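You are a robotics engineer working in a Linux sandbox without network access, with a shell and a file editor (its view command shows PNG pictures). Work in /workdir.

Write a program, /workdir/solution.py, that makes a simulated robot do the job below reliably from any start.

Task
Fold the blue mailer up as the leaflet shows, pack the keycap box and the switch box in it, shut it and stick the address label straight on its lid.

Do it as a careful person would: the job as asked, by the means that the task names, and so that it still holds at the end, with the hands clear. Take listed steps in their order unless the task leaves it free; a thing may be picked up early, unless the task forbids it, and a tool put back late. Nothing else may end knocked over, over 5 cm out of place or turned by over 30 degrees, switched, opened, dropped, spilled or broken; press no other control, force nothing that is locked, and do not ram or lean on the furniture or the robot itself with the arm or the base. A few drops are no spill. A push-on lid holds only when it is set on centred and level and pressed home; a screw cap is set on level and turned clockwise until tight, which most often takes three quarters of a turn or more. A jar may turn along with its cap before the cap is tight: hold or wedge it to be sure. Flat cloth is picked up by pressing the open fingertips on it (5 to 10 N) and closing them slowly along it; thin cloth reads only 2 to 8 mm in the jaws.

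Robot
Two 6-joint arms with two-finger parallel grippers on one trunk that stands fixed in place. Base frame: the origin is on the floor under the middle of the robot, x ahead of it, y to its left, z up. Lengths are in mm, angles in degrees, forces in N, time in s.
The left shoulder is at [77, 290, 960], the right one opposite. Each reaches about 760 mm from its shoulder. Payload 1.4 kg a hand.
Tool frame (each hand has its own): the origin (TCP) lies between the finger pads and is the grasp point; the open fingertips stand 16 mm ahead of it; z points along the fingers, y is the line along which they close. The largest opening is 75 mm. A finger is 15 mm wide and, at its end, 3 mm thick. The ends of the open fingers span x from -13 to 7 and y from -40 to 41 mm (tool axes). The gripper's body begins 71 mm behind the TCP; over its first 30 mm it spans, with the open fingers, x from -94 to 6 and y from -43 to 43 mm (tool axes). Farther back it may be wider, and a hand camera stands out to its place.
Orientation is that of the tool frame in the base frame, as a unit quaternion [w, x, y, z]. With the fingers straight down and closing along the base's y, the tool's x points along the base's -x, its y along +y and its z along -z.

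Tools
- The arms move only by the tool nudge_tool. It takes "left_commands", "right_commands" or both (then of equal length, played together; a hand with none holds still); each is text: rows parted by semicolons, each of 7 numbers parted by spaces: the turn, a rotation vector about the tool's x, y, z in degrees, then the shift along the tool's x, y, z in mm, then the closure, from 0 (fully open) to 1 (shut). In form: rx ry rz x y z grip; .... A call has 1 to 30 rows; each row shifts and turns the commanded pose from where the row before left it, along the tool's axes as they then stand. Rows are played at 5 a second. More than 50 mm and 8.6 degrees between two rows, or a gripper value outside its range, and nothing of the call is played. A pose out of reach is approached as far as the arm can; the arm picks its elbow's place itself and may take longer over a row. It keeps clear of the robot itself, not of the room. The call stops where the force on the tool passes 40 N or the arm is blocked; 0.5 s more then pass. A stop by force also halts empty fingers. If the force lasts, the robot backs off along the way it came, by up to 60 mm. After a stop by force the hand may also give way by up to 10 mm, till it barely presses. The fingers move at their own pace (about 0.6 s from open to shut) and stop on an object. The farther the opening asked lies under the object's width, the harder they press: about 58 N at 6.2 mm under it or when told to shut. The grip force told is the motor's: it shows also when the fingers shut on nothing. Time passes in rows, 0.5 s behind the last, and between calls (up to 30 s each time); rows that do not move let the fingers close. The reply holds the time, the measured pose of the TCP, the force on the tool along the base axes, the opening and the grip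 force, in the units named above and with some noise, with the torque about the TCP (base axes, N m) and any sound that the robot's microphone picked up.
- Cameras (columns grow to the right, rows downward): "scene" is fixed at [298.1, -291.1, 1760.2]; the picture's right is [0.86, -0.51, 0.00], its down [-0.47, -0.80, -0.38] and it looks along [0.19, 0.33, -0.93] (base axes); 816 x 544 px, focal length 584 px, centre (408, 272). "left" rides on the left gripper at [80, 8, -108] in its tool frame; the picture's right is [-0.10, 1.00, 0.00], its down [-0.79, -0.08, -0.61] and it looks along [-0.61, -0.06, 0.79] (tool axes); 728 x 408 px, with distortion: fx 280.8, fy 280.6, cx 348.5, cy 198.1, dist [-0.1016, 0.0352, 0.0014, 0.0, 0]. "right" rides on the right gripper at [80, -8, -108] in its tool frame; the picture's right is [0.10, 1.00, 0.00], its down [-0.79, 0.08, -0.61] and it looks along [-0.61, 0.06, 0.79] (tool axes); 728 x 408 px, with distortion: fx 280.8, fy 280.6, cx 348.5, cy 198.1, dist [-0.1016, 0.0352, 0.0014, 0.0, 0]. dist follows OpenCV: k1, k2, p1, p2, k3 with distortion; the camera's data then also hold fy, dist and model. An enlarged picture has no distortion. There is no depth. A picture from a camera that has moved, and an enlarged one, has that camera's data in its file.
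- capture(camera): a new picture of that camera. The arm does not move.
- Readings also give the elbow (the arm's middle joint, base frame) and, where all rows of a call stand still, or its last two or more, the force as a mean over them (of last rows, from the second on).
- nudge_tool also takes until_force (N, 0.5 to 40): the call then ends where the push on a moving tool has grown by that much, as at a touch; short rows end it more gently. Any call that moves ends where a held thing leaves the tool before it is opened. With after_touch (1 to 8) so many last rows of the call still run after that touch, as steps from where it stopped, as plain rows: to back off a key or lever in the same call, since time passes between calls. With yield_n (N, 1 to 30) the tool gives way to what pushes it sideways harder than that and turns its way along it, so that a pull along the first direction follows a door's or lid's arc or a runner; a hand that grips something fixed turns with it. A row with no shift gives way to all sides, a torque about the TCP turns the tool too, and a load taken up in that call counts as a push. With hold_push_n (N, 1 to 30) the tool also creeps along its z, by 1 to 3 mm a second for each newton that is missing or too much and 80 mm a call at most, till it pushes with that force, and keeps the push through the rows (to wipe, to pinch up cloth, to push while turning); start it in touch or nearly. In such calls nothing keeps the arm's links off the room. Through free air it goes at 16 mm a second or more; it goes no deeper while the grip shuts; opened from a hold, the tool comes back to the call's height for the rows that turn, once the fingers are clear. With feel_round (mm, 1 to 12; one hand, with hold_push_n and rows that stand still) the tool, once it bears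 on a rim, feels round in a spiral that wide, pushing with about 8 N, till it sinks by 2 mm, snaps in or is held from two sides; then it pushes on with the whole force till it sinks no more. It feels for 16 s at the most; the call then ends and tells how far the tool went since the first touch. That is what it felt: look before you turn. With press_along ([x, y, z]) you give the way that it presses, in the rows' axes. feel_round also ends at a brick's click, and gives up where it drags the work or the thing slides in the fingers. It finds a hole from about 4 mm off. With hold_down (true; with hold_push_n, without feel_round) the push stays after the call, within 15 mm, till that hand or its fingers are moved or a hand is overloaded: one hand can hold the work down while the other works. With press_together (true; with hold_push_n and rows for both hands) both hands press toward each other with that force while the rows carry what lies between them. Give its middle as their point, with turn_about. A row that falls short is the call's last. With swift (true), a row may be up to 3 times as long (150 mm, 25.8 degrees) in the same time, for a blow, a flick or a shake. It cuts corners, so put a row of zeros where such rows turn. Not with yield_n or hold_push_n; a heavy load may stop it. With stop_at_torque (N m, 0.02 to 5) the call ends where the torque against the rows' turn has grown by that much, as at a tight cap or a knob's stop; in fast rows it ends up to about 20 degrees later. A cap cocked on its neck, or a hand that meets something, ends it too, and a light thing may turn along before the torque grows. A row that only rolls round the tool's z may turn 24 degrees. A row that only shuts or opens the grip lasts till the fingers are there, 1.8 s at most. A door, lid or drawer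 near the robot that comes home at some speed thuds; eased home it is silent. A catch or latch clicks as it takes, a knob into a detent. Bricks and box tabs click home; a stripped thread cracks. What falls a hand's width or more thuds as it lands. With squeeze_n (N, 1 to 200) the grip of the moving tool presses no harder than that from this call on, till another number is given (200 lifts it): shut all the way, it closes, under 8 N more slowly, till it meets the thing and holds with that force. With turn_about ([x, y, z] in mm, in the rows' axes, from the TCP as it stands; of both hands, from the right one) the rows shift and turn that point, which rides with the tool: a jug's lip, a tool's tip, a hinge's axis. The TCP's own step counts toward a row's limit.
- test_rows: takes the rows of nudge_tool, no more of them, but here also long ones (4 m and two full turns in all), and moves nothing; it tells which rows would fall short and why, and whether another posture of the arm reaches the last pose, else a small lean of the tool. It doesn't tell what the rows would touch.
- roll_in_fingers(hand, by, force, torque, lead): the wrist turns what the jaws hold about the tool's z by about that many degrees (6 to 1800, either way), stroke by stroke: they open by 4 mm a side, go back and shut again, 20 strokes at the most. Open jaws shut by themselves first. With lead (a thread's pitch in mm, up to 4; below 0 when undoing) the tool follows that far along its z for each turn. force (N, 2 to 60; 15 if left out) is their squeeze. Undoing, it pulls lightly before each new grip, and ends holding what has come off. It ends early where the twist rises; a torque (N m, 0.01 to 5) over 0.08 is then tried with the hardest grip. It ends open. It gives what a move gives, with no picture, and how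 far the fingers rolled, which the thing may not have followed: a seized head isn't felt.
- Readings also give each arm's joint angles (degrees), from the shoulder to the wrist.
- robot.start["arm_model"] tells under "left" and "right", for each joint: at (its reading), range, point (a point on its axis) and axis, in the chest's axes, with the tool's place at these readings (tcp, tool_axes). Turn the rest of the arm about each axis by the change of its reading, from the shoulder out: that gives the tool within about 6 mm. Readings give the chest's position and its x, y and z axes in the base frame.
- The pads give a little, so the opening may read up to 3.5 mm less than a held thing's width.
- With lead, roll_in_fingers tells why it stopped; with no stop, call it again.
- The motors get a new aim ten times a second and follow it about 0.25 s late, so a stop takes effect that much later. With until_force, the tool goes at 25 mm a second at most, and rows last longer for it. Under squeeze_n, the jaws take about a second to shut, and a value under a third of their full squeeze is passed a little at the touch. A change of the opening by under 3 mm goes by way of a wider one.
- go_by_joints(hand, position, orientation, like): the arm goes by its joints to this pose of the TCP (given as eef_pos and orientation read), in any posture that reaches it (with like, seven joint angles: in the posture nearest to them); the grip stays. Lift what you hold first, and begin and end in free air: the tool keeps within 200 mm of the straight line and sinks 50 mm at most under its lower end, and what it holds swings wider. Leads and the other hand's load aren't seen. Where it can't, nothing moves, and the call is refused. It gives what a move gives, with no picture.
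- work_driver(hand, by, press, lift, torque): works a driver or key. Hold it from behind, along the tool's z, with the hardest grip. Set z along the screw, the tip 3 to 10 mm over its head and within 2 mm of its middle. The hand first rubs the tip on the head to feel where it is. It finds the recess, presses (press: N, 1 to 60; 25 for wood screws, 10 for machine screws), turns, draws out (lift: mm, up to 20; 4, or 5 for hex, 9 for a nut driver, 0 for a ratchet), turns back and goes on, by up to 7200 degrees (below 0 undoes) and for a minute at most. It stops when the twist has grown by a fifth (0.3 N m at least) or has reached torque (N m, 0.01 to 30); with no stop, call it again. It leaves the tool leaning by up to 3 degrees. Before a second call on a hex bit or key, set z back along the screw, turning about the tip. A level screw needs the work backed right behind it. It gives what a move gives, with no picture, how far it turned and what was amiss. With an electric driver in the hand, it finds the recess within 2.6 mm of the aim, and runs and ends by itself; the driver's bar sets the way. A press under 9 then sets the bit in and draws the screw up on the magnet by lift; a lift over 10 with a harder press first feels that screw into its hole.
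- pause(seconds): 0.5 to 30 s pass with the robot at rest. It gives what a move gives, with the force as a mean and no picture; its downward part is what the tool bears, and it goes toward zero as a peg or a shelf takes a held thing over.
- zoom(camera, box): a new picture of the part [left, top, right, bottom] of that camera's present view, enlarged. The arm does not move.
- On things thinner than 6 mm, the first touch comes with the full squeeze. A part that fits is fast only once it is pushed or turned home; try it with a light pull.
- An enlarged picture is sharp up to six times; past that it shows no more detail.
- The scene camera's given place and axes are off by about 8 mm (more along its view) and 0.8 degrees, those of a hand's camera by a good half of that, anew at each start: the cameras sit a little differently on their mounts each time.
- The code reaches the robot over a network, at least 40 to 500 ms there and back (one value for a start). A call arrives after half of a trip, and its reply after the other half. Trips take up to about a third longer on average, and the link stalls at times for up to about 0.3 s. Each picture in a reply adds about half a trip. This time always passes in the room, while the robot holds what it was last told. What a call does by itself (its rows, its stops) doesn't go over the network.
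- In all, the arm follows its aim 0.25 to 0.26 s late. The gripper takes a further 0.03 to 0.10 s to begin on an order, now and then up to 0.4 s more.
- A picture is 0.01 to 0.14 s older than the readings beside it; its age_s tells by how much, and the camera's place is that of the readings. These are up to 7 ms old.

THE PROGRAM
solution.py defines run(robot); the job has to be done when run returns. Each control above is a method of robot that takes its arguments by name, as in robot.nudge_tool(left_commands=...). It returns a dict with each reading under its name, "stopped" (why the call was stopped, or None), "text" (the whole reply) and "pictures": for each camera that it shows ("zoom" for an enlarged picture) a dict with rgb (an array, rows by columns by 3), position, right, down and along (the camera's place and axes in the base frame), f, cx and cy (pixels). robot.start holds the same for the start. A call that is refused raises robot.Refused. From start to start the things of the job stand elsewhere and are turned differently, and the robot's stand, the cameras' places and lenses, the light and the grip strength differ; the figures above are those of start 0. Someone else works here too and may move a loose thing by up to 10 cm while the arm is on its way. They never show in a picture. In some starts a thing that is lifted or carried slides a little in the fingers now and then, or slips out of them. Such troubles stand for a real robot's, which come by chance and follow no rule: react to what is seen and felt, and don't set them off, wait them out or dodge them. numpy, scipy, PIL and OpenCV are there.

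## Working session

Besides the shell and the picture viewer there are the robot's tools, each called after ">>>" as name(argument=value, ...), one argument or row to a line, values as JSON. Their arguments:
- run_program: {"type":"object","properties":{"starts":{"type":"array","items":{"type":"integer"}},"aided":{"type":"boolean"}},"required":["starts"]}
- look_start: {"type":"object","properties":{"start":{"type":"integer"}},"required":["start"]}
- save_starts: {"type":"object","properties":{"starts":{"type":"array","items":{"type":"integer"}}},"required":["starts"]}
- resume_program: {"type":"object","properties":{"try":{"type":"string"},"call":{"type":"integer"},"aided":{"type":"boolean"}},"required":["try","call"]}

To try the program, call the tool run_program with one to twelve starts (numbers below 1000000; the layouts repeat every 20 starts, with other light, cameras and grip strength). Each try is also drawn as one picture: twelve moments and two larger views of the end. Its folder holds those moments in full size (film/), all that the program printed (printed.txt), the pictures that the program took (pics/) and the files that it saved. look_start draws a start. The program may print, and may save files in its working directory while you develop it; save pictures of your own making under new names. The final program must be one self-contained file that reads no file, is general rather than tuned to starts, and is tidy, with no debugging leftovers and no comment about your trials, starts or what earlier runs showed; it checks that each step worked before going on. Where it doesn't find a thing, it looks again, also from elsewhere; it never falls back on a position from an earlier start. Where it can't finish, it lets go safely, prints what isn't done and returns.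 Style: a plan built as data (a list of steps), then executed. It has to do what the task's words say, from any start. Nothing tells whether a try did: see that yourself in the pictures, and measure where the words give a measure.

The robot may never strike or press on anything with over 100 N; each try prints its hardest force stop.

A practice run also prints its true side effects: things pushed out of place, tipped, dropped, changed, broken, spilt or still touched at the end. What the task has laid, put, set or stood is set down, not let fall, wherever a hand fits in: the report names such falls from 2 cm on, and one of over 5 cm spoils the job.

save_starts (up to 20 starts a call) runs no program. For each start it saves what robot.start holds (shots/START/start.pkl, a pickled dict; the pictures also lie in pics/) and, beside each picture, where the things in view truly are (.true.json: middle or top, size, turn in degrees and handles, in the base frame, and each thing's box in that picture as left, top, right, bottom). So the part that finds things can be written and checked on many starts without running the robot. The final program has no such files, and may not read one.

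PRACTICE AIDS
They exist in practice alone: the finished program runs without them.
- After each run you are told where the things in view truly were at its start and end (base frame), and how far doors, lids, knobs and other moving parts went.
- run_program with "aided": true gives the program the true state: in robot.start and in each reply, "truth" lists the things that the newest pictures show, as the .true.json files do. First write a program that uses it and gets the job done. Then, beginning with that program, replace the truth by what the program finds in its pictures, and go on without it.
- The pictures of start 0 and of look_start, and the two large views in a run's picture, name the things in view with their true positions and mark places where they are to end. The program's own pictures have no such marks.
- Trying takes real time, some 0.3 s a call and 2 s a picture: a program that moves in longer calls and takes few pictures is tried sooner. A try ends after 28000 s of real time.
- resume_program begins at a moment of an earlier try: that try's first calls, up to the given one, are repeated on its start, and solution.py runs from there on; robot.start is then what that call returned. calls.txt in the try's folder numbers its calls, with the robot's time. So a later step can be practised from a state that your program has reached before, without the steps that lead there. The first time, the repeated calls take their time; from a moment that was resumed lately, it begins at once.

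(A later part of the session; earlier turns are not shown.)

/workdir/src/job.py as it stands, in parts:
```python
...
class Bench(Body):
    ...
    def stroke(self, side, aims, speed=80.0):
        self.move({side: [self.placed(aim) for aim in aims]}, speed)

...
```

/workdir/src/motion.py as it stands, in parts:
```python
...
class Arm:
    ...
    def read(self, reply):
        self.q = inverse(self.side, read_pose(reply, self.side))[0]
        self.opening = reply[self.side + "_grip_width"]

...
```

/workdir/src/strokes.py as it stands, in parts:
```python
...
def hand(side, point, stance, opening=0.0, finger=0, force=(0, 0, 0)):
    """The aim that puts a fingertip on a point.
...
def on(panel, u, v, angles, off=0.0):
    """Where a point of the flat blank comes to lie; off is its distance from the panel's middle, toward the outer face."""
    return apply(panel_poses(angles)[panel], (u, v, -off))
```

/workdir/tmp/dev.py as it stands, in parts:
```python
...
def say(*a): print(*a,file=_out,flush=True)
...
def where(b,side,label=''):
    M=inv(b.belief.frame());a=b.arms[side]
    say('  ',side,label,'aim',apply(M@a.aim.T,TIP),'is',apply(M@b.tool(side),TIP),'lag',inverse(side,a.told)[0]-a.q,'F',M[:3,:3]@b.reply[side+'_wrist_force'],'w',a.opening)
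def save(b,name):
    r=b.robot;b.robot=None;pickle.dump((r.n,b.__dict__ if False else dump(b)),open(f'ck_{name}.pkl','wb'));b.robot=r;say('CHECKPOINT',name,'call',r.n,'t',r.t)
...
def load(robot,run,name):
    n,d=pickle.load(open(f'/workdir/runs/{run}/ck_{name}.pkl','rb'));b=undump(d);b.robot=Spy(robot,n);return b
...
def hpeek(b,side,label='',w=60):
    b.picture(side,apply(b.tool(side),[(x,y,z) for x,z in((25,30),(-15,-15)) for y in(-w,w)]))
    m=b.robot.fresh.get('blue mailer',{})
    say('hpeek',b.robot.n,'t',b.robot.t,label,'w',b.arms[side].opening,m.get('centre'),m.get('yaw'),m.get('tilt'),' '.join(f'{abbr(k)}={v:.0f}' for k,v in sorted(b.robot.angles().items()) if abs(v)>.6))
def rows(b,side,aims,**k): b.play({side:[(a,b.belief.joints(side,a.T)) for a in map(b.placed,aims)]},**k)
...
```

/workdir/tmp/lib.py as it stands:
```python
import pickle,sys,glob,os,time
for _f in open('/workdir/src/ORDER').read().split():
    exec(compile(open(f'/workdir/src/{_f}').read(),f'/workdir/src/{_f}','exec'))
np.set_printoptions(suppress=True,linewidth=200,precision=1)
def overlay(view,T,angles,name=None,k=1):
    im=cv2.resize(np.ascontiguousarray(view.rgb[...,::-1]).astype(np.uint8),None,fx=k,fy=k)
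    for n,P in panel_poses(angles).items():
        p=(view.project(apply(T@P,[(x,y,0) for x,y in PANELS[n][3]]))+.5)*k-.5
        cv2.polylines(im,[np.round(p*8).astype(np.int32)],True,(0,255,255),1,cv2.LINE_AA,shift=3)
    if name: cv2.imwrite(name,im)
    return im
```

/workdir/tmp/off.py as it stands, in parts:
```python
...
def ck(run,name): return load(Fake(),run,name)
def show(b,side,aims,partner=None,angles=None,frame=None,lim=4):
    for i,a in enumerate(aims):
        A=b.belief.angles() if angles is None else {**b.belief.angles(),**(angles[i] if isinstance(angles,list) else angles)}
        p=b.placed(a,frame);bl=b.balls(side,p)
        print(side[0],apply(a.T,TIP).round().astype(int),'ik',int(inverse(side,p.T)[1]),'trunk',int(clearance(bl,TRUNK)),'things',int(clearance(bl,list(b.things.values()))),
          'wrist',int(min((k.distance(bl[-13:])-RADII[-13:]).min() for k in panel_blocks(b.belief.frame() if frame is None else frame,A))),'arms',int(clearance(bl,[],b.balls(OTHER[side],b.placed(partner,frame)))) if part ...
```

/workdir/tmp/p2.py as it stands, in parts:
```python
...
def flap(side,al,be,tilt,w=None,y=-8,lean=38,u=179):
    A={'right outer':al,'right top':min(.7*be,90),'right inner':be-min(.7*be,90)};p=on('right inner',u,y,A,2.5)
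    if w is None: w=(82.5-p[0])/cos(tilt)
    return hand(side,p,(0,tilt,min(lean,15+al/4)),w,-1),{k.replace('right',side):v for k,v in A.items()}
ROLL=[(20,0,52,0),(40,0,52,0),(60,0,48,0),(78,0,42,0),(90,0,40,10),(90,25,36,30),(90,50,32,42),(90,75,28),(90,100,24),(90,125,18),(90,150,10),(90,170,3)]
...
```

```bash
cd /workdir && cat src/vision.py src/find.py src/belief.py; cat tmp/off.py tmp/e25.py
```

```text
# ---------------------------------------------------------------- pictures

class View:
    """A picture with its lens; points are given in the camera's own frame."""

    def __init__(self, picture):
        self.rgb = np.asarray(picture["rgb"], np.float32)
        self.told = pose(Rotation.from_matrix(np.c_[picture["right"], picture["down"], picture["along"]]).as_matrix(),
                         picture["position"])
        self.focal = np.array([picture["f"], picture.get("fy", picture["f"])])
        self.centre = np.array([picture["cx"], picture["cy"]]) - 0.5
        self.dist = np.asarray(picture.get("dist", np.zeros(5)), float)
        self.size = np.array(self.rgb.shape[1::-1])

    def project(self, points):
        points = np.asarray(points, float)
        xy = np.clip(points[..., :2] / np.maximum(points[..., 2:], 1.0), -3, 3)
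        x, y = xy[..., 0], xy[..., 1]
        k1, k2, p1, p2, k3 = self.dist
        r2 = np.minimum(x * x + y * y, 3.5)
        radial = 1 + r2 * (k1 + r2 * (k2 + r2 * k3))
        bent = np.stack([x * radial + 2 * p1 * x * y + p2 * (r2 + 2 * x * x),
                         y * radial + 2 * p2 * x * y + p1 * (r2 + 2 * y * y)], -1)
        return bent * self.focal + self.centre

    def holds(self, pixels, margin=2):
        return ((pixels > margin) & (pixels < self.size - 1 - margin)).all(-1)

    def sample(self, pixels, image=None):
        pixels = pixels.astype(np.float32)
        return cv2.remap(self.rgb if image is None else image, pixels[..., 0], pixels[..., 1], cv2.INTER_LINEAR)


def chroma(rgb):
    """Logarithms of blue over red and of blue over green."""
    logs = np.log(rgb + 4.0)
    return logs[..., 2] - logs[..., 0], logs[..., 2] - logs[..., 1]


def is_blue(rgb):
    over_red, over_green = chroma(rgb)
    return (over_red > 0.42) & (over_green > 0.17)


def is_wood(rgb):
    over_red, over_green = chroma(rgb)
    return (over_red < -0.2) & (over_red > -1.1) & (over_green < -0.13)


def outline_points(view, T, angles, parts):
    """The model's edge samples that lie on its silhouette: panels' indices, pixels and outward normals."""
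    poses = {name: T @ P for name, P in panel_poses(angles).items()}
    mask = np.zeros(view.size[::-1], np.uint8)
    pixels = {name: view.project(apply(poses[name], EDGES[name][0])) for name in PANELS}
    for ring in pixels.values():
        for face in (ring[::2], ring[1::2], (ring[::2] + ring[1::2]) / 2):
            cv2.fillPoly(mask, [np.round(face * 8).astype(np.int32)], 255, shift=3)
    chosen, places, normals = {}, [], []
    for name in parts:
        points, tangents = EDGES[name]
        here = pixels[name]
        along = view.project(apply(poses[name], points + tangents)) - here
        normal = along[:, ::-1] * (1, -1) / np.maximum(np.linalg.norm(along, axis=1, keepdims=True), 1e-6)
        ahead, behind = (view.sample(here[:, None] + normal[:, None] * np.array([[2.0], [3.5], [5.0]]) * s, mask).max(1) > 60
                         for s in (1, -1))
        normal[ahead] *= -1
        twin = here.reshape(-1, 2, 2)[:, ::-1].reshape(-1, 2)
        keep = (ahead != behind) & (((here - twin) * normal).sum(1) >= 0) & view.holds(here)
        chosen[name] = np.flatnonzero(keep)
        places.append(here[keep])
        normals.append(normal[keep])
    return chosen, np.concatenate(places), np.concatenate(normals)


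def find_edges(view, pixels, normals, reach):
    """How far along each normal the nearest step from blue card to the table lies; nan where there is none."""
    steps = np.arange(-reach - 4, reach + 4.1, 0.5)
    line = view.sample(pixels[:, None] + steps[:, None] * normals[:, None])
    blue, wood, red = is_blue(line), is_wood(line), line[..., 0]
    count = len(steps) - 16
    part = lambda values, shift: values[:, 8 + shift:8 + shift + count]
    slope = lambda shift: part(red, shift + 2) - part(red, shift - 2)
    low, mid, high = slope(-1), slope(0), slope(1)
    good = ((part(blue, -8) | part(blue, -5)) & (part(wood, 8) | part(wood, 5)) & (mid >= low) & (mid > high)
            & (mid > 0.3 * (part(red, 7) - part(red, -7))) & (mid > 8))
    shifts = steps[8:8 + count] + 0.25 * (high - low) / np.maximum(2 * mid - low - high, 1e-3)
    best = np.where(good, np.abs(shifts), np.inf).argmin(1)
    rows = np.arange(len(pixels))
    return np.where(good[rows, best], shifts[rows, best], np.nan)


def fit_outline(views, model, sigma, parts=tuple(PANELS), reaches=(40, 25, 14, 8, 4, 3), start=None):
    """Fit parameters with zero-mean priors of spread sigma, so that the model's silhouette meets the pictures'.

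    model(x) gives the mailer's pose in each camera and the creases' angles.
    Returns x, its covariance, and for each panel how many of its silhouette points fit and how many there are.
    """
    sigma = np.asarray(sigma, float)
    x = np.zeros(len(sigma)) if start is None else np.array(start, float)
    for reach in reaches:
        cameras, angles = model(x)
        marks = []
        for view, T in zip(views, cameras):
            chosen, pixels, normals = outline_points(view, T, angles, parts)
            shifts = find_edges(view, pixels, normals, reach) if len(pixels) else np.zeros(0)
            marks.append((chosen, pixels + shifts[:, None] * normals, normals))

        def misses(x):
            cameras, angles = model(x)
            poses, out = panel_poses(angles), []
            for view, T, (chosen, targets, normals) in zip(views, cameras, marks):
                points = np.concatenate([apply(T @ poses[name], EDGES[name][0][i]) for name, i in chosen.items()])
                out.append(((view.project(points) - targets) * normals).sum(1))
            return np.nan_to_num(np.concatenate(out), nan=1e3)

        miss = misses(x)
        J = np.stack([(misses(x + 0.01 * e) - miss) / 0.01 for e in np.eye(len(x))], 1)
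        dx = np.zeros(len(x))
        for scale in np.array([1, 0.6, 0.4, 0.3, 0.25, 0.25]) * reach:
            weight = 1 / (1 + ((miss + J @ dx) / scale) ** 2) ** 2 / (2 * scale) ** 2
            H = J.T @ (J * weight[:, None]) + np.diag(sigma ** -2)
            dx = -np.linalg.solve(H, J.T @ (weight * miss) + x / sigma ** 2)
        x = x + dx
    fits = np.abs(misses(x)) < 1.5
    owner = np.array([name for chosen, _, _ in marks for name, i in chosen.items() for _ in i], str)
    return x, np.linalg.inv(H), {name: (int(fits[owner == name].sum()), int((owner == name).sum())) for name in parts}


def twist(x):
    """A small pose from a shift and a rotation vector."""
    return pose(rot(x[3:6]), x[:3])


def plan_view(view, camera, z, centre, half, cell):
    """The picture redrawn on the level plane z: the image (rows along x, columns along y) and its points."""
    x, y = np.meshgrid(*(np.arange(c - h, c + h, cell) for c, h in zip(centre, half)), indexing="ij")
    points = np.stack([x, y, np.full_like(x, z)], -1)
    local = apply(inv(camera), points)
    pixels = view.project(local)
    pixels[local[..., 2] < 0.45 * np.linalg.norm(local, axis=-1)] = -10
    return view.sample(pixels), points


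def find_blank(view, camera):
    """Search the table for the flat blank: its x, y and yaw, and how well it matches (1 is perfect)."""
    cell, size = 5.0, 59
    image, points = plan_view(view, camera, TABLE_Z + CARD, (420.0, 0.0), (600, 620), cell)
    evidence = is_blue(image).astype(np.float32) - is_wood(image)
    best = (-1, None)
    for yaw in range(-180, 180, 3):
        shape = np.zeros((2 * size + 1, 2 * size + 1), np.float32)
        for panel in PANELS.values():
            outline = np.array(panel[3]) @ rot((0, 0, yaw))[:2, :2].T / cell + size
            cv2.fillPoly(shape, [np.round(outline[:, ::-1]).astype(np.int32)], 1.0)
        shape = 2 * shape - cv2.dilate(shape, np.ones((7, 7)))
        match = cv2.matchTemplate(evidence, shape / np.abs(shape).sum(), cv2.TM_CCORR)
        row, column = np.unravel_index(match.argmax(), match.shape)
        best = max(best, (match.max(), (*points[row + size, column + size, :2], yaw)))
    return np.array(best[1]), best[0]


def find_fingertip(view, near, up):
    """The pixel of a dark fingertip's apex in front of blue card, near a guess; None if it isn't plain."""
    scale = view.focal[0] / 150
    across = np.array([-up[1], up[0]])
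    along, aside = np.arange(-22, 14, 0.1), np.arange(-18, 18, 0.1)
    pixels = near + scale * (along[:, None, None] * up + aside[None, :, None] * across)
    patch = cv2.GaussianBlur(view.sample(pixels), (0, 0), 1.5)
    blueness = patch[..., 2] - patch[..., 0]
    finger = chroma(patch)[0] < 0.62 * np.median(chroma(patch[-100:])[0])
    _, blobs = cv2.connectedComponents(cv2.morphologyEx(finger.astype(np.uint8), cv2.MORPH_OPEN, np.ones((7, 7))))
    roots = blobs[0][blobs[0] > 0]
    if not len(roots) or np.median(blueness[-100:]) < 15:
        return None
    rows, columns = np.nonzero(blobs == np.bincount(roots).argmax())
    end = rows > rows.max() - 15
    if rows.max() > len(along) - 10 or np.ptp(columns[end]) > 50:
        return None
    return pixels[rows.max(), int(round(columns[end].mean()))]


# ---------------------------------------------------------------- what is known of the robot and the mailer

TABLE_Z = 740.0
CREASES = [name for name in PANELS if name != "floor"]
LINK_MASSES = (1.2, 0.9, 0.45, 0.4, 0.6)


def gravity_torque(side, q):
    T, at, along = forward(side, q)
    places = np.array([(at[1] + at[2]) / 2, (at[2] + at[3]) / 2, (at[3] + at[4]) / 2, at[4], apply(T, (-44, 0, -90))])
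    weights = np.outer(LINK_MASSES, (0, 0, -9.81e-3))
    return np.array([0.0] + [np.cross(places[j - 1:] - at[j], weights[j - 1:]).sum(0) @ along[j] for j in range(1, 6)])


class Belief:
    """A Kalman filter over the errors of the arms and cameras, the mailer's place and its creases' angles."""

    def __init__(self):
        blocks = {"scene": ([0] * 6, [9, 9, 12, 0.8, 0.8, 0.8]), "mailer": ([0] * 3, [30, 30, 6])}
        blocks.update({name: ([0], [0.05]) for name in CREASES + ["tipped"]})
        for side in SIGN:
            blocks[side + " offset"] = ([0] * 6, [1.2, 1.2, 1.2, 2, 2, 2])
            blocks[side + " sag"] = ([0, 0.05, 0.25, 0.2, 0, 0], [0.01, 0.1, 0.2, 0.5, 0.5, 0.01])
            blocks[side + " base"] = ([0] * 6, [5, 5, 4, 0.4, 0.4, 0.1])
            blocks[side + " mount"] = ([0] * 6, [4, 4, 6, 0.4, 0.4, 0.4])
        ends = np.cumsum([len(mean) for mean, _ in blocks.values()])
        self.index = {name: np.arange(end - len(blocks[name][0]), end) for name, end in zip(blocks, ends)}
        self.x = np.concatenate([mean for mean, _ in blocks.values()]).astype(float)
        self.P = np.diag(np.concatenate([spread for _, spread in blocks.values()]) ** 2)

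    def get(self, name, x=None):
        return (self.x if x is None else x)[self.index[name]]

    def expect(self, name, mean, spread):
        """Forget what was known of a block and put this guess in its place."""
        i = self.index[name]
        self.x[i] = mean
        self.P[i, :] = self.P[:, i] = 0
        self.P[i, i] = np.square(spread)

    def loosen(self, name, spread):
        i = self.index[name]
        self.P[i, i] += np.square(spread)

    def spread(self, name):
        return np.sqrt(self.P[self.index[name], self.index[name]])

    def frame(self, x=None):
        """The pose of the mailer's floor when it lies on the table."""
        px, py, yaw = self.get("mailer", x)
        return pose(rot((0, 0, yaw)), (px, py, TABLE_Z + CARD / 2))

    def mailer(self, x=None):
        """The pose of the floor, which may be tipped up about its back edge."""
        return self.frame(x) @ hinge(*PANELS["back"][1:3], -self.get("tipped", x)[0])

    def angles(self, x=None):
        return {name: self.get(name, x)[0] for name in CREASES}

    def base(self, side, x=None):
        foot = pose(p=CHAIN[side][0][0])
        return foot @ twist(self.get(side + " base", x)) @ inv(foot)

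    def bend(self, side, torque, x=None):
        return self.get(side + " offset", x) + self.get(side + " sag", x) * torque

    def tool(self, side, q, x=None, torque=None):
        """The true tool pose at the joint readings q."""
        torque = gravity_torque(side, q) if torque is None else torque
        return self.base(side, x) @ forward(side, q + self.bend(side, torque, x))[0]

    def joints(self, side, T):
        """The joint readings at which the tool truly is at T."""
        q = inverse(side, inv(self.base(side)) @ T)[0]
        return q - self.bend(side, gravity_torque(side, q))

    def camera(self, name, view, q=None):
        """A function from the state to the true pose of the camera that took a picture."""
        if name == "scene":
            return lambda x=None: view.told @ twist(self.get("scene", x))
        mount, torque = inv(forward(name, q)[0]) @ view.told, gravity_torque(name, q)
        return lambda x=None: self.tool(name, q, x, torque) @ mount @ twist(self.get(name + " mount", x))

    def jacobian(self, measure):
        here = measure(self.x)
        return np.stack([(measure(self.x + 0.01 * e) - here) / 0.01 for e in np.eye(len(self.x))], 1)

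    def observe(self, miss, noise):
        """Take in that miss(state) is zero but for noise."""
        H = self.jacobian(miss)
        gain = self.P @ H.T @ np.linalg.inv(H @ self.P @ H.T + np.eye(len(H)) * noise ** 2)
        self.x = self.x - gain @ miss(self.x)
        self.P = self.P - gain @ H @ self.P

    def see_mailer(self, name, view, q=None, parts=tuple(PANELS), least=25):
        """Fit the mailer to a picture and take the fit in if enough of its outline was found."""
        camera = self.camera(name, view, q)
        T = inv(camera()) @ self.mailer()
        creases = np.concatenate([self.index[crease] for crease in CREASES])

        def measure(x):
            D = inv(T) @ inv(camera(x)) @ self.mailer(x)
            return np.r_[D[:3, 3], rotvec(D[:3, :3]), (x - self.x)[creases]]

        H = self.jacobian(measure)
        play = [0.2] * 3 + [0.1] * 3 if name == "scene" else [0.6] * 3 + [0.2] * 3
        S = H @ self.P @ H.T + np.diag(np.square(play + [0.02] * len(CREASES)))
        L = np.linalg.cholesky(S)

        def model(u):
            y = L @ u
            return [T @ twist(y)], dict(zip(CREASES, self.x[creases] + y[6:]))

        doubt = 2.5 * np.sqrt(np.diag(S)).max() * view.focal[0] / np.linalg.norm(T[:3, 3])
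        reaches = [reach for reach in (60, 45, 32, 22, 14, 8) if reach < 1.5 * doubt] + [5, 3]
        u, cov, score = fit_outline([view], model, np.ones(len(S)), parts, reaches)
        if sum(found for found, _ in score.values()) >= least:
            gain = self.P @ H.T @ np.linalg.inv(S)
            self.x = self.x + gain @ L @ u
            self.P = self.P - gain @ (S - L @ cov @ L.T) @ gain.T
            self.P = (self.P + self.P.T) / 2
        return score
exec(open('/workdir/tmp/geo2.py').read())
_cwd=os.getcwd();os.chdir('/tmp');exec(open('/workdir/tmp/dev.py').read());os.chdir(_cwd)
class Fake: start={};Refused=Exception
def ck(run,name): return load(Fake(),run,name)
def show(b,side,aims,partner=None,angles=None,frame=None,lim=4):
    for i,a in enumerate(aims):
        A=b.belief.angles() if angles is None else {**b.belief.angles(),**(angles[i] if isinstance(angles,list) else angles)}
        p=b.placed(a,frame);bl=b.balls(side,p)
        print(side[0],apply(a.T,TIP).round().astype(int),'ik',int(inverse(side,p.T)[1]),'trunk',int(clearance(bl,TRUNK)),'things',int(clearance(bl,list(b.things.values()))),
          'wrist',int(min((k.distance(bl[-13:])-RADII[-13:]).min() for k in panel_blocks(b.belief.frame() if frame is None else frame,A))),'arms',int(clearance(bl,[],b.balls(OTHER[side],b.placed(partner,frame)))) if partner else '',' '.join(f'{abbr(k)}:{v[0]}{v[1]}' for k,v in gaps(a.T,a.opening,A,lim).items()))

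def run(robot):
    b=load(robot,'047_start10','p');B=b.belief
    G=lambda y,z,t,w=0,F=(0,0,0):hand(L,(20,y,z),(90,-t,5),w,0,F)
    A=lambda th,t,P=0:G(50.5+154.2*cos(th)-8*sin(t),154.2*sin(th)+8*cos(t),t,0,(0,P*cos(th)-sin(th),P*sin(th)+cos(th)))
    b.stroke(L,[A(th,18) for th in(10,25,45)]+[A(th,18,.5) for th in(60,75,92)],100)
    b.stroke(L,[A(th,th-88,1) for th in(105,120)]+[A(130,36,1.2),A(140,41,1.5),A(150,43,1.5)],100);wait(b,10);hpeek(b,R);where(b,L);say(b.robot.fresh.get('blue mailer right back ear'))
    b.stroke(L,[A(th,t).but() for th,t in((120,42),(100,32),(88,25))],150);a=A(88,25).but(opening=30);b.stroke(L,[a,a.but((0,-25,55))],150)
    hpeek(b,R);assert b.robot.angles().get('back',80)>77;b.release(R,60);b.park(R);b.park(L)
    for k,v in dict(back=80,front=75,tuck=25,lid=0).items(): B.expect(k,v,3)
    B.loosen('mailer',(8,8,3));b.look('scene');cmp(b);save(b,'b')
    side,o=L,R
    grip_wall(b,o);b.stroke(o,[wall_grip(o,88)]);carry(b,o,(395,85,-90),wall_grip(o,88,F=(0,0,-4)));B.expect('front',88,1)
    ear(b,side,'back');ear(b,side,'front');save(b,'e')
    side_up(b,L);save(b,'u');side_over(b,L)
```

View /workdir/start0/pics/000_scene.png

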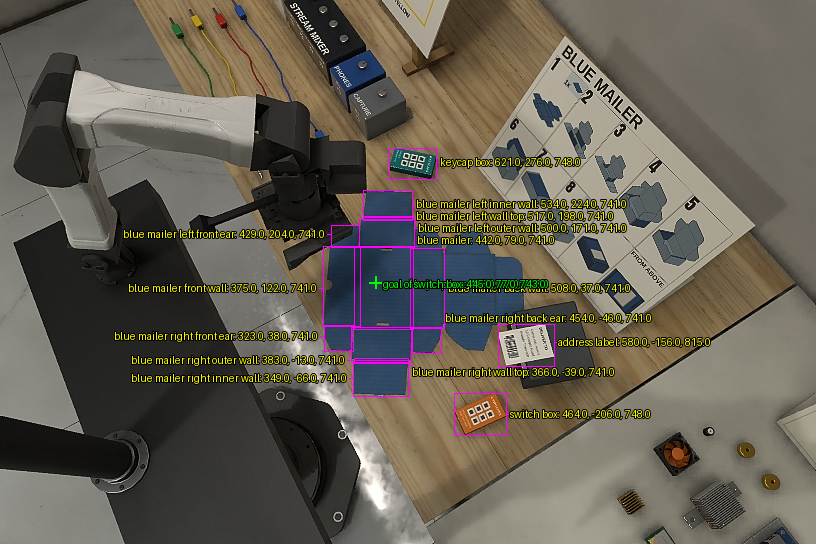

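```bash
cd /workdir && for d in runs/05*; do echo $d $(ls $d | grep ck_); grep -h "CHECKPOINT" $d/log.txt | tr '\n' ' '; echo; done; for r in 054 055 056 057 058; do echo == $r; cut -c1-200 runs/${r}_start10/log.txt | tail -14; done; cat tmp/e26.py; cat tmp/geo2.py
```

```text
runs/050_start10 ck_sl.pkl ck_u.pkl
CHECKPOINT u call 241 t 423.3 CHECKPOINT sl call 251 t 436.3 
runs/051_start10 ck_u.pkl
CHECKPOINT u call 238 t 419.7 
runs/052_start10 ck_s.pkl
CHECKPOINT s call 246 t 431.7 
runs/053_start10 ck_b.pkl ck_e.pkl ck_sl.pkl ck_u.pkl
CHECKPOINT b call 209 t 370.6 CHECKPOINT e call 230 t 415.4 CHECKPOINT u call 237 t 429.0 CHECKPOINT sl call 245 t 439.9 
runs/054_start10 ck_b.pkl ck_e.pkl ck_sl.pkl ck_u.pkl
CHECKPOINT b call 205 t 365.6 CHECKPOINT e call 222 t 406.4 CHECKPOINT u call 229 t 419.9 CHECKPOINT sl call 237 t 431.3 
runs/055_start10 ck_sl.pkl ck_u.pkl
CHECKPOINT u call 226 t 406.6 CHECKPOINT sl call 234 t 417.6 
runs/056_start10 ck_e.pkl ck_sl.pkl ck_u.pkl
CHECKPOINT e call 226 t 432.4 CHECKPOINT u call 234 t 445.7 CHECKPOINT sl call 245 t 462.4 
runs/057_start10

runs/058_start10 ck_e.pkl ck_f.pkl ck_sl.pkl ck_u.pkl
CHECKPOINT f call 216 t 395.9 CHECKPOINT e call 229 t 436.8 CHECKPOINT u call 237 t 450.4 CHECKPOINT sl call 248 t 466.9 
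== 054
cmp 205 t 365.6  [377.   89.3 -91. ] [373.0, 88.0, 742.0] -91.0 0 front=78/nan back=82/nan tuck=23/nan
CHECKPOINT b call 205 t 365.6
hpeek 210 t 373.5 grip w 2.5 [372.0, 89.0, 742.0] -91.0 0 back=80 front=78 lid=1 RBE=-1 RT=1 RW=1
CHECKPOINT e call 222 t 406.4
hpeek 228 t 417.3 up w 0.0 [391.0, 83.0, 742.0] -91.0 0 front=72 LBE=83 LFE=82 LI=6 LO=70 LT=7 LW=1 RBE=-1 RO=1 RT=1
CHECKPOINT u call 229 t 419.9
hpeek 231 t 423.4 100 w 47.3 [391.0, 83.0, 741.0] -91.0 0 back=77 front=90 LBE=90 LFE=89 LI=48 LO=90 LT=51 LW=1 RO=1 RT=1
   ! 232 nudge_tool ['stopped in row 9 (left hand): the held thing left the tool; the commanded pose is now the measured one']
hpeek 233 t 426.7 170 w 17.4 [391.0, 83.0, 741.0] -91.0 0 back=77 front=90 LBE=89 LFE=89 LI=102 LO=89 LT=63 LW=1 RO=1 RT=1
hpeek 235 t 429.1 ('squeezed', 20) w 8.8 [391.0, 83.0, 741.0] -91.0 0 back=78 front=90 LBE=90 LFE=90 LI=119 LO=90 LT=61 LW=1 RO=1 RT=1
hpeek 237 t 431.3 ('squeezed', 50) w 8.5 [391.0, 83.0, 742.0] -91.0 0 back=78 front=90 LBE=90 LFE=90 LI=120 LO=90 LT=59 LW=1 RO=1 RT=1
CHECKPOINT sl call 237 t 431.3
hpeek 239 t 434.1 let go w 29.7 [391.0, 84.0, 742.0] -90.0 0 front=90 LBE=78 LFE=86 LI=67 LO=51 LT=33 LW=1 RBE=-1 RO=1 RT=1

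== 055
hpeek 212 t 375.3 grip w 2.5 [372.0, 88.0, 742.0] -91.0 0 back=80 front=78 lid=1 RBE=-1 RT=1 RW=1
hpeek 225 t 404.0 up w 0.1 [389.0, 86.0, 742.0] -90.0 1 front=72 LBE=-1 LFE=75 LT=33 LW=1 RBE=-1 RO=1 RT=1
CHECKPOINT u call 226 t 406.6
hpeek 228 t 410.0 100 w 47.1 [388.0, 86.0, 741.0] -90.0 0 back=78 front=90 LBE=-1 LFE=70 LT=33 LW=1 RO=1 RT=1
hpeek 230 t 413.2 170 w 17.8 [388.0, 86.0, 741.0] -90.0 0 back=78 front=90 LBE=-1 LFE=65 LT=33 LW=1 RO=1 RT=1
hpeek 232 t 415.4 ('squeezed', 20) w 0.0 [388.0, 86.0, 741.0] -90.0 0 back=78 front=90 LBE=-1 LFE=65 LT=33 LW=1 RO=1 RT=1
hpeek 234 t 417.6 ('squeezed', 50) w 0.0 [388.0, 86.0, 741.0] -90.0 0 back=78 front=90 LBE=-1 LFE=65 LT=33 LW=1 RO=1 RT=1
CHECKPOINT sl call 234 t 417.6
hpeek 236 t 420.4 let go w 30.0 [388.0, 86.0, 741.0] -90.0 0 front=90 LBE=-1 LFE=60 LT=33 LW=1 RBE=-1 RO=1 RT=1

== 056
hpeek 212 t 376.3 grip w 2.4 [372.0, 88.0, 742.0] -91.0 0 back=79 front=75 LW=1 lid=1 RBE=-1 RT=1 RW=1 tuck=20
hpeek 217 t 396.0 front w 0.0 [397.0, 108.0, 742.0] -91.0 0 back=84 front=111 LBE=-1 lid=-3 RBE=-1 tuck=3
CHECKPOINT e call 226 t 432.4
hpeek 230 t 437.6 under w 0.0 [383.0, 108.0, 763.0] -90.0 10 back=79 LBE=85 LFE=80 LI=1 LO=3 LT=1 lid=1 RBE=-1 RO=3 tuck=4
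hpeek 233 t 442.8 up w 0.0 [386.0, 105.0, 743.0] -90.0 1 back=78 LBE=85 LFE=81 LI=6 LO=71 LT=7 LW=1 lid=1 RBE=-1 RW=1 tuck=4
CHECKPOINT u call 234 t 445.7
hpeek 236 t 449.3 100 w 47.7 [390.0, 103.0, 741.0] -91.0 0 front=68 LBE=90 LFE=95 LI=25 LO=90 LT=67 LW=-1 lid=11 RBE=-1 tuck=4
hpeek 238 t 452.4 170 w 17.8 [391.0, 103.0, 741.0] -91.0 0 front=68 LBE=89 LFE=89 LI=101 LO=89 LT=60 LW=-1 lid=9 RBE=-1 tuck=4
hpeek 240 t 454.6 ('squeezed', 20) w 13.1 [391.0, 103.0, 741.0] -91.0 0 front=68 LBE=89 LFE=89 LI=114 LO=90 LT=57 LW=-1 lid=8 RBE=-1 tuck=4
hpeek 242 t 456.9 ('squeezed', 50) w 8.5 [391.0, 103.0, 742.0] -91.0 0 front=67 LBE=90 LFE=90 LI=122 LO=90 LT=57 LW=-1 lid=8 RBE=-1 tuck=4
hpeek 245 t 462.4 let go w 29.6 [384.0, 108.0, 742.0] -90.0 0 front=67 LBE=85 LFE=80 LI=68 LO=51 LT=35 LW=-1 lid=1 RBE=-1 tuck=4

CHECKPOINT sl call 245 t 462.4
== 057
hpeek 212 t 376.3 grip w 2.2 [372.0, 88.0, 742.0] -91.0 0 back=80 front=75 LW=1 RBE=-1 RT=1 RW=1 tuck=20
hpeek 217 t 395.1 front w 0.0 [407.0, 108.0, 742.0] -92.0 0 back=87 front=94 LBE=-1 lid=-5 RBE=-1 tuck=20
hpeek 220 t 398.0  w 0.0 [400.0, 107.0, 742.0] -91.0 0 back=83 front=75 lid=-1 RBE=-1 RT=1 tuck=20
== 058
hpeek 214 t 390.7  w 0.2 [373.0, 89.0, 741.0] -91.0 0 back=80 front=83 lid=1 RBE=-1 RT=1 RW=1
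CHECKPOINT f call 216 t 395.9
hpeek 220 t 402.8 grip w 2.3 [373.0, 89.0, 742.0] -91.0 0 back=79 front=83 LW=1 lid=1 RBE=-1 RT=1 RW=1 tuck=20
CHECKPOINT e call 229 t 436.8
hpeek 233 t 442.0 under w 0.2 [385.0, 107.0, 763.0] -90.0 10 back=78 LBE=90 LFE=80 LI=1 LO=3 LT=1 lid=2 RBE=-1 RO=3 tuck=20
hpeek 236 t 447.4 up w 0.2 [386.0, 106.0, 742.0] -90.0 0 back=78 LBE=90 LFE=83 LI=6 LO=71 LT=7 LW=1 lid=1 RBE=-1 RW=1 tuck=20
CHECKPOINT u call 237 t 450.4
hpeek 239 t 454.2 100 w 47.4 [391.0, 104.0, 741.0] -91.0 0 front=76 LBE=91 LFE=93 LI=41 LO=90 LT=50 LW=-1 lid=10 RBE=-1 tuck=18
hpeek 241 t 457.4 170 w 17.5 [392.0, 104.0, 741.0] -90.0 0 back=91 front=76 LBE=90 LFE=92 LI=101 LO=90 LT=61 LW=-2 lid=8 tuck=16
hpeek 243 t 459.5 ('squeezed', 20) w 10.4 [392.0, 104.0, 741.0] -90.0 0 front=76 LBE=90 LFE=90 LI=118 LO=90 LT=60 LW=-2 lid=8 RBE=-1 tuck=16
hpeek 245 t 461.7 ('squeezed', 50) w 8.7 [392.0, 104.0, 741.0] -90.0 0 front=77 LBE=90 LFE=90 LI=120 LO=90 LT=58 LW=-2 lid=8 RBE=-1 tuck=16
hpeek 248 t 466.9 let go w 29.7 [386.0, 109.0, 742.0] -90.0 0 front=77 LBE=90 LFE=80 LI=67 LO=51 LT=33 LW=-1 RBE=-1 tuck=16

CHECKPOINT sl call 248 t 466.9

def run(robot):
    b=load(robot,'054_start10','b');B=b.belief
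    side,o=L,R
    grip_wall(b,o);b.stroke(o,[wall_grip(o,88)]);carry(b,o,(395,85,-90),wall_grip(o,88,F=(0,0,-4)));B.expect('front',88,1)
    ear(b,side,'front')
    side_up(b,L);save(b,'u');side_over(b,L)
exec(open('/workdir/tmp/lib.py').read())
from scipy.spatial import ConvexHull,cKDTree
sd=lambda a:np.sin(np.radians(a));cd=lambda a:np.cos(np.radians(a))
FING=[(0,-5,2),(10,-14,3.6),(28,-30,6.5),(46,-46,14.5),(60,-62,21),(68,-92,23.5),(76,-92,23.5)]
def boxp(x,y,d): return np.array([(a,b,16-c) for a in x for b in y for c in d],float)
import functools
@functools.lru_cache(None)
def pieces(w):
    out=[]
    for s in(-1,1):
        for a,b in zip(FING,FING[1:]):
            out.append((f'f{s}d{b[0]}',np.array([(x,s*(w/2+y),16-d) for d,x0,t in(a,b) for x in(x0,6) for y in(0,t)])))
    out+=[('body',boxp((-94,6),(-43,43),(76,117))),('cyl',boxp((-73,-15),(-29,29),(117,212))),('stalk',boxp((0,80),(-10,10),(112,128))),('cam',boxp((68,94),(-20,20),(112,138)))]
    return [(n,p,np.unique(ConvexHull(p).equations.round(5),axis=0)) for n,p in out]
def sdf(T,w,P):
    L=apply(inv(T),P);best=(1e9,'',None)
    for n,p,e in pieces(round(w)):
        d=(L@e[:,:3].T+e[:,3]).max(1);i=d.argmin()
        if d[i]<best[0]: best=(d[i],n,P[i])
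    return best
def grid(outline,st=2.):
    o=np.array(outline,np.float32);lo,hi=o.min(0),o.max(0)
    g=[(x,y,0) for x in np.arange(lo[0],hi[0],st) for y in np.arange(lo[1],hi[1],st) if cv2.pointPolygonTest(o,(float(x),float(y)),False)>=0]
    return np.r_[g,edge_samples([outline],1.)[0][::2]*(1,1,0)]
GRID={n:grid(p[3]) for n,p in PANELS.items()}
def gaps(T,w,angles,lim=8):
    out={}
    for n,P in panel_poses(angles).items():
        d,pc,p=sdf(T,w,apply(P,GRID[n]))
        if d-1.45<lim: out[n]=(round(d-1.45,1),pc,p.round().astype(int).tolist())
    z,n=min((apply(T,p)[:,2].min()+1.45,n) for n,p,e in pieces(round(w)))
    if z<lim: out['table']=(round(z,1),n)
    return out
def Mp(x,y,yaw): return pose(rot((0,0,yaw)),(x,y,741.45))
POSES=[Mp(330,20,-90),Mp(330,100,-90),Mp(380,20,-90),Mp(380,100,-90)]
@functools.lru_cache(None)
def cloud(w):
    P=np.concatenate([a+(b-a)*np.linspace(0,1,5)[:,None] for n,p,e in pieces(w) for a in p for b in p])
    return np.unique(P.round(),axis=0)
def armcloud(side,T,w):
    q=inverse(side,T)[0];_,at,ax=forward(side,q)
    ball=np.array([unit(v) for v in np.random.default_rng(0).normal(size=(40,3))])
    return np.concatenate([apply(T,cloud(round(w)))]+[at[3]+(at[2]-at[3])*t+ball*42 for t in np.linspace(0,1,8)]+[at[3]+(at[4]-at[3])*t+ball*42 for t in (.5,1)])
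def check(side,a,angles={},other=None,poses=POSES,lim=5):
    ms=[inverse(side,M@a.T) for M in poses];bd=[];aa=[]
    for M in poses:
        P=armcloud(side,M@a.T,a.opening);bd.append(np.maximum(P[:,0]-175,P[:,2]-900).min())
        if other is not None: aa.append(armgap(side,M@a.T,a.opening,M@other.T,other.opening))
    print(side[0],apply(a.T,TIP).round().astype(int),'ik',np.int32([m[1] for m in ms]),'q456',np.int32(ms[0][0][3:]),'body',int(min(bd)),'arms',np.int32(np.min(aa,0)) if aa else '',' '.join(f'{k}:{v[0]}{v[1]}' for k,v in gaps(a.T,a.opening,angles,lim).items()))

def links(side,T):
    q=inverse(side,T)[0];_,at,ax=forward(side,q);ln=lambda a,b:a+(b-a)*np.linspace(0,1,20)[:,None]
    return np.r_[ln(at[2],at[3]),ln(at[3],at[4])],ln(at[4],apply(T,(-44,0,-85)))
def armgap(side,T,w,T2,w2):
    o='left' if side=='right' else 'right';a,b=links(side,T);c,d=links(o,T2);D=lambda p,q:cKDTree(p).query(q)[0].min()
    return D(apply(T,cloud(round(w))),apply(T2,cloud(round(w2)))),min(D(a,c),D(a,d),D(b,c))-155
L,R='left','right'
def mg(side,a,M,o=None):
    q,m=inverse(side,M@a.T);ob=None if o is None else arm_balls(OTHER[side],inverse(OTHER[side],M@o.T)[0],o.opening)
    return int(m),int(clearance(arm_balls(side,q,a.opening),TRUNK,ob))
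```

```bash
cd /workdir && cat > tmp/e28.py <<'E'

def wall_grip(side,wall,w=0,F=(0,0,0)): return hand(side,on('front',42,-80.5,{'front':wall}),(90,wall-90,30),w,0,F)
def run(robot):
    b=load(robot,'054_start10','u');B=b.belief;side,o=L,R
    b.stroke(side,[flap(side,*r,y=-5,lean=20)[0] for r in ROLL[4:]],60);hpeek(b,side,'170',90)
    P=lambda y,z,l,w,F=0:hand(side,(77,y,z),(0,0,l),w,0,(0,0,-F))
    b.stroke(side,[P(-5,22,20,13),P(20,18,47,13)],60);hpeek(b,side,'lean',90);where(b,side)
    for z,F in((12,0),(9,4),(8,10),(7,16)):
        b.stroke(side,[P(20,z,47,13,F)],60);hpeek(b,side,(z,F),90);where(b,side)
    rows(b,side,[P(20,7,47,0,16)]*4,squeeze_n=10);hpeek(b,side,'sq',90);say(b.heard)
    b.stroke(side,[P(20,9,47,0),P(20,9,47,30),P(0,70,47,30)]);hpeek(b,side,'off',130);save(b,'s')
E
cat > tmp/t.py <<'E'
exec(open('/workdir/tmp/off.py').read());exec(open('/workdir/tmp/p2.py').read());exec(open('/workdir/tmp/e28.py').read())
b=ck('054_start10','u')
A={'front':90,'back':78,'left outer':90,'left top':60,'left inner':120,'left front ear':90,'left back ear':90}
show(b,L,[hand(L,(77,y,z),(0,0,l),13) for y,z,l in((-5,22,20),(20,18,47),(20,9,47),(20,6,47),(20,6,42))],wall_grip(R,90),A,lim=6)
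E
python3 tmp/t.py; ./mk tmp/p1.py tmp/p2.py tmp/e28.py
```

```text
l [-77  -5  22] ik 52 trunk 89 things 133 wrist 12 arms 17 lid:1.3f-1d68 LFE:4.9f-1d10 LBE:4.9f-1d10 LW:1.1f1d68 LO:1.8f1d10 LT:1.8f1d28 LI:2.5f-1d10
l [-77  20  18] ik 30 trunk 73 things 134 wrist 47 arms 18 LFE:4.9f-1d46 LBE:4.9f-1d10 LO:1.8f1d10 LT:1.8f1d28 LI:2.4body
l [-77  20   9] ik 30 trunk 68 things 133 wrist 38 arms 21 floor:2.4f1d10 LFE:1.1body LBE:4.9f-1d10 LO:-1.6body LT:-3.8body LI:-3.8body
l [-77  20   6] ik 30 trunk 67 things 133 wrist 35 arms 21 floor:0.5f-1d10 front:4.1body LFE:-1.0body LBE:4.9f-1d10 LO:-3.7body LT:-6.0body LI:-5.8body table:3.4f-1d10
l [-77  20   6] ik 35 trunk 88 things 133 wrist 40 arms 21 floor:0.4f-1d10 LFE:2.7body LBE:4.9f-1d10 LO:0.1body LT:-2.4body LI:-2.4body table:3.8f-1d10
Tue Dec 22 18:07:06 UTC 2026
```

>>> resume_program(
  try="054_start10",
  call=229,
  aided=true,
)

```text
start 10: the program ran to its end; ended at 445 s after 17 calls; force stops 0; side effects: post box front is still touched; post box left inner is still touched; picture: runs/059_start10/film.png
truly, at the start (base frame, mm): blue mailer middle [302.0, 50.0, 741.0], turned -88.0 degrees; keycap box middle [575.0, 260.0, 748.0], turned -105.0 degrees; blue mailer inside top [306.0, 50.0, 743.0], turned -88.0 degrees; switch box middle [386.0, -183.0, 748.0], turned -41.0 degrees; address label middle [466.0, -133.0, 815.0], turned -86.0 degrees; blue mailer left back ear middle [377.0, 151.0, 741.0], turned to 0.0 degrees (shut 90.0, open 0.0); blue mailer left wall top middle [298.0, 191.0, 741.0], turned to -0.0 degrees (shut 90.0, open 0.0); blue mailer left outer wall middle [299.0, 159.0, 741.0], turned to -0.0 degrees (shut 90.0, open 0.0); blue mailer left inner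 wall middle [297.0, 222.0, 741.0], turned to -0.0 degrees (shut 90.0, open 0.0); blue mailer right inner wall middle [307.0, -121.0, 741.0], turned to -0.0 degrees (shut 90.0, open 0.0); blue mailer right wall top middle [306.0, -90.0, 741.0], turned to -0.0 degrees (shut 90.0, open 0.0); label feeder middle [509.0, -130.0, 777.0], turned -86.0 degrees; blue mailer left lid wing middle [456.0, 145.0, 741.0], turned to 0.0 degrees (shut 90.0, open 0.0); blue mailer right outer wall middle [305.0, -59.0, 741.0], turned to -0.0 degrees (shut 90.0, open 0.0); blue mailer right back ear middle [383.0, -46.0, 741.0], turned to 0.0 degrees (shut 90.0, open 0.0); blue mailer left front ear middle [222.0, 147.0, 741.0], turned to -0.0 degrees (shut 90.0, open 0.0)
truly, at the end (base frame, mm): blue mailer middle [399.0, 86.0, 743.0], turned -91.0 degrees; keycap box middle [575.0, 260.0, 748.0], turned -105.0 degrees; blue mailer inside top [403.0, 86.0, 744.0], turned -91.0 degrees; switch box middle [386.0, -183.0, 748.0], turned -41.0 degrees; address label middle [466.0, -133.0, 815.0], turned -86.0 degrees; blue mailer left inner wall middle [400.0, 166.0, 803.0], turned to 77.5 degrees (shut 90.0, open 0.0); blue mailer left wall top middle [400.0, 194.0, 797.0], turned to 35.3 degrees (shut 90.0, open 0.0); blue mailer right front ear middle [346.0, -13.0, 769.0], turned to 0.4 degrees (shut 90.0, open 0.0); blue mailer left front ear middle [370.0, 164.0, 772.0], turned to 85.7 degrees (shut 90.0, open 0.0); blue mailer front wall middle [347.0, 86.0, 771.0], turned to 87.8 degrees (shut 90.0, open 0.0); blue mailer left outer wall middle [400.0, 180.0, 768.0], turned to 59.7 degrees (shut 90.0, open 0.0); blue mailer left back ear middle [434.0, 166.0, 774.0], turned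 to 80.2 degrees (shut 90.0, open 0.0); blue mailer right outer wall middle [398.0, -23.0, 742.0], turned to 0.7 degrees (shut 90.0, open 0.0); blue mailer left lid wing middle [472.0, 174.0, 847.0], turned to 0.7 degrees (shut 90.0, open 0.0); blue mailer right back ear middle [454.0, -14.0, 768.0], turned to -0.8 degrees (shut 90.0, open 0.0); blue mailer back wall middle [455.0, 85.0, 770.0], turned to 78.1 degrees (shut 90.0, open 0.0)
truly, parts that move: blue mailer left back ear turns from 90 (shut) to 0 (open) degrees: 0 at the start, -0.9 to 135.8 on the way, 80.2 at the end; blue mailer left wall top turns from 90 (shut) to 0 (open) degrees: -0 at the start, -0 to 61.2 on the way, 35.3 at the end; blue mailer left outer wall turns from 90 (shut) to 0 (open) degrees: -0 at the start, -0 to 90.4 on the way, 59.7 at the end; blue mailer left inner wall turns from 90 (shut) to 0 (open) degrees: -0 at the start, -0 to 120.8 on the way, 77.5 at the end; blue mailer right inner wall turns from 90 (shut) to 0 (open) degrees: -0 at the start, -0 to 0.8 on the way, 0.8 at the end; blue mailer right wall top turns from 90 (shut) to 0 (open) degrees: -0 at the start, -0 to 5.8 on the way, 1.3 at the end; blue mailer left lid wing turns from 90 (shut) to 0 (open) degrees: 0 at the start, 0 to 0.7 on the way, 0.7 at the end; blue mailer right outer wall turns from 90 (shut) to 0 (open) degrees: -0 at the start, -0 to 2.8 on the way, 0.7 at the end
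```

```bash
cd /workdir && ./last 8 4 400
```

```text
runs/059_start10
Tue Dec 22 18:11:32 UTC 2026
   ! 230 nudge_tool ['stopped in row 19 (left hand): the held thing left the tool; the commanded pose is now the measured one']
hpeek 231 t 424.8 170 w 20.3 [391.0, 83.0, 742.0] -91.0 0 back=77 front=90 LBE=89 LFE=89 LI=103 LO=89 LT=61 LW=1 RO=1 RT=1
   ! 232 nudge_tool ['stopped in row 15 (left hand): the held thing left the tool; the commanded pose is now the measured one']
hpeek 234 t 431.1 lean w 13.1 [401.0, 82.0, 742.0] -91.0 0 back=78 front=88 LBE=90 LFE=90 LI=120 LO=90 LT=53 LW=1 RO=1 RT=1
   left  aim [-77.  20.  18.] is [-74.3  15.6  20.6] lag [-0.   1.9  0.3 -2.3  1.4 -0.6] F [ 0.4 -1.   3.4] w 13.1
hpeek 236 t 432.8 (12, 0) w 13.1 [402.0, 81.0, 742.0] -91.0 0 back=78 front=88 LBE=90 LFE=90 LI=120 LO=90 LT=54 LW=1 RO=1 RT=1
   left  aim [-77.  20.  12.] is [-74.4  18.9  16.8] lag [ 0.1  1.9  0.3 -1.4  1.1 -0.3] F [ 0.4 -1.4  4.8] w 13.1
hpeek 238 t 434.5 (9, 4) w 13.0 [401.0, 82.0, 742.0] -91.0 0 back=78 front=88 LBE=90 LFE=90 LI=121 LO=90 LT=54 LW=1 RO=1 RT=1
   left  aim [-77.  20.   9.] is [-74.9  16.   11.9] lag [-0.   2.9  1.   1.   0.4 -0.4] F [-0.9 -0.8  8.4] w 13.0
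hpeek 240 t 436.2 (8, 10) w 13.0 [401.0, 82.0, 742.0] -91.0 0 back=78 front=88 LBE=90 LFE=90 LI=120 LO=90 LT=54 LW=1 RO=1 RT=1
   left  aim [-77.  20.   8.] is [-75.3  14.9  10.2] lag [-0.   4.5  2.   5.3 -0.6 -0.4] F [ 0.2 -1.  13.6] w 13.0
hpeek 242 t 438.0 (7, 16) w 13.0 [401.0, 82.0, 742.0] -91.0 0 back=78 front=88 LBE=90 LFE=90 LI=120 LO=90 LT=55 LW=1 RO=1 RT=1
   left  aim [-77.  20.   7.] is [-76.6  11.5   6.9] lag [-0.1  6.   2.9  9.5 -1.7 -0.8] F [-0.2  0.9 19.3] w 13.0
hpeek 244 t 440.2 sq w 11.1 [401.0, 82.0, 742.0] -91.0 0 back=78 front=87 LBE=90 LFE=90 LI=120 LO=90 LT=56 LW=1 RO=1 RT=1

hpeek 246 t 444.0 off w 29.7 [399.0, 86.0, 743.0] -91.0 1 back=78 front=88 LBE=80 LFE=86 LI=78 LO=60 LT=35 LW=1 RBE=-1 RO=1 RT=1
CHECKPOINT s call 246 t 444.0
```

View /workdir/tmp/a.png

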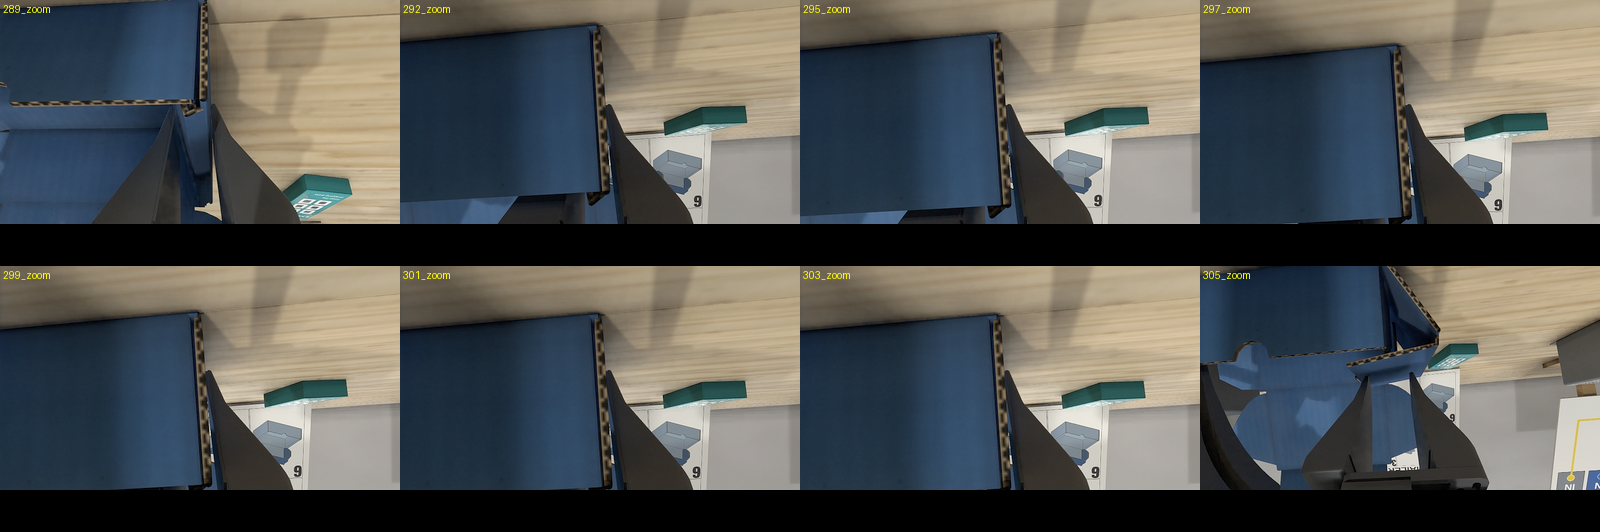

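```bash
cd /workdir && ls runs/059_start10/film; grep -n "sound\|click" -r runs/059_start10/calls.txt | head
```

```text
00_366s.png
01_366s.png
02_390s.png
03_390s.png
04_390s.png
05_411s.png
06_411s.png
07_433s.png
08_433s.png
09_433s.png
10_445s.png
11_445s.png
```

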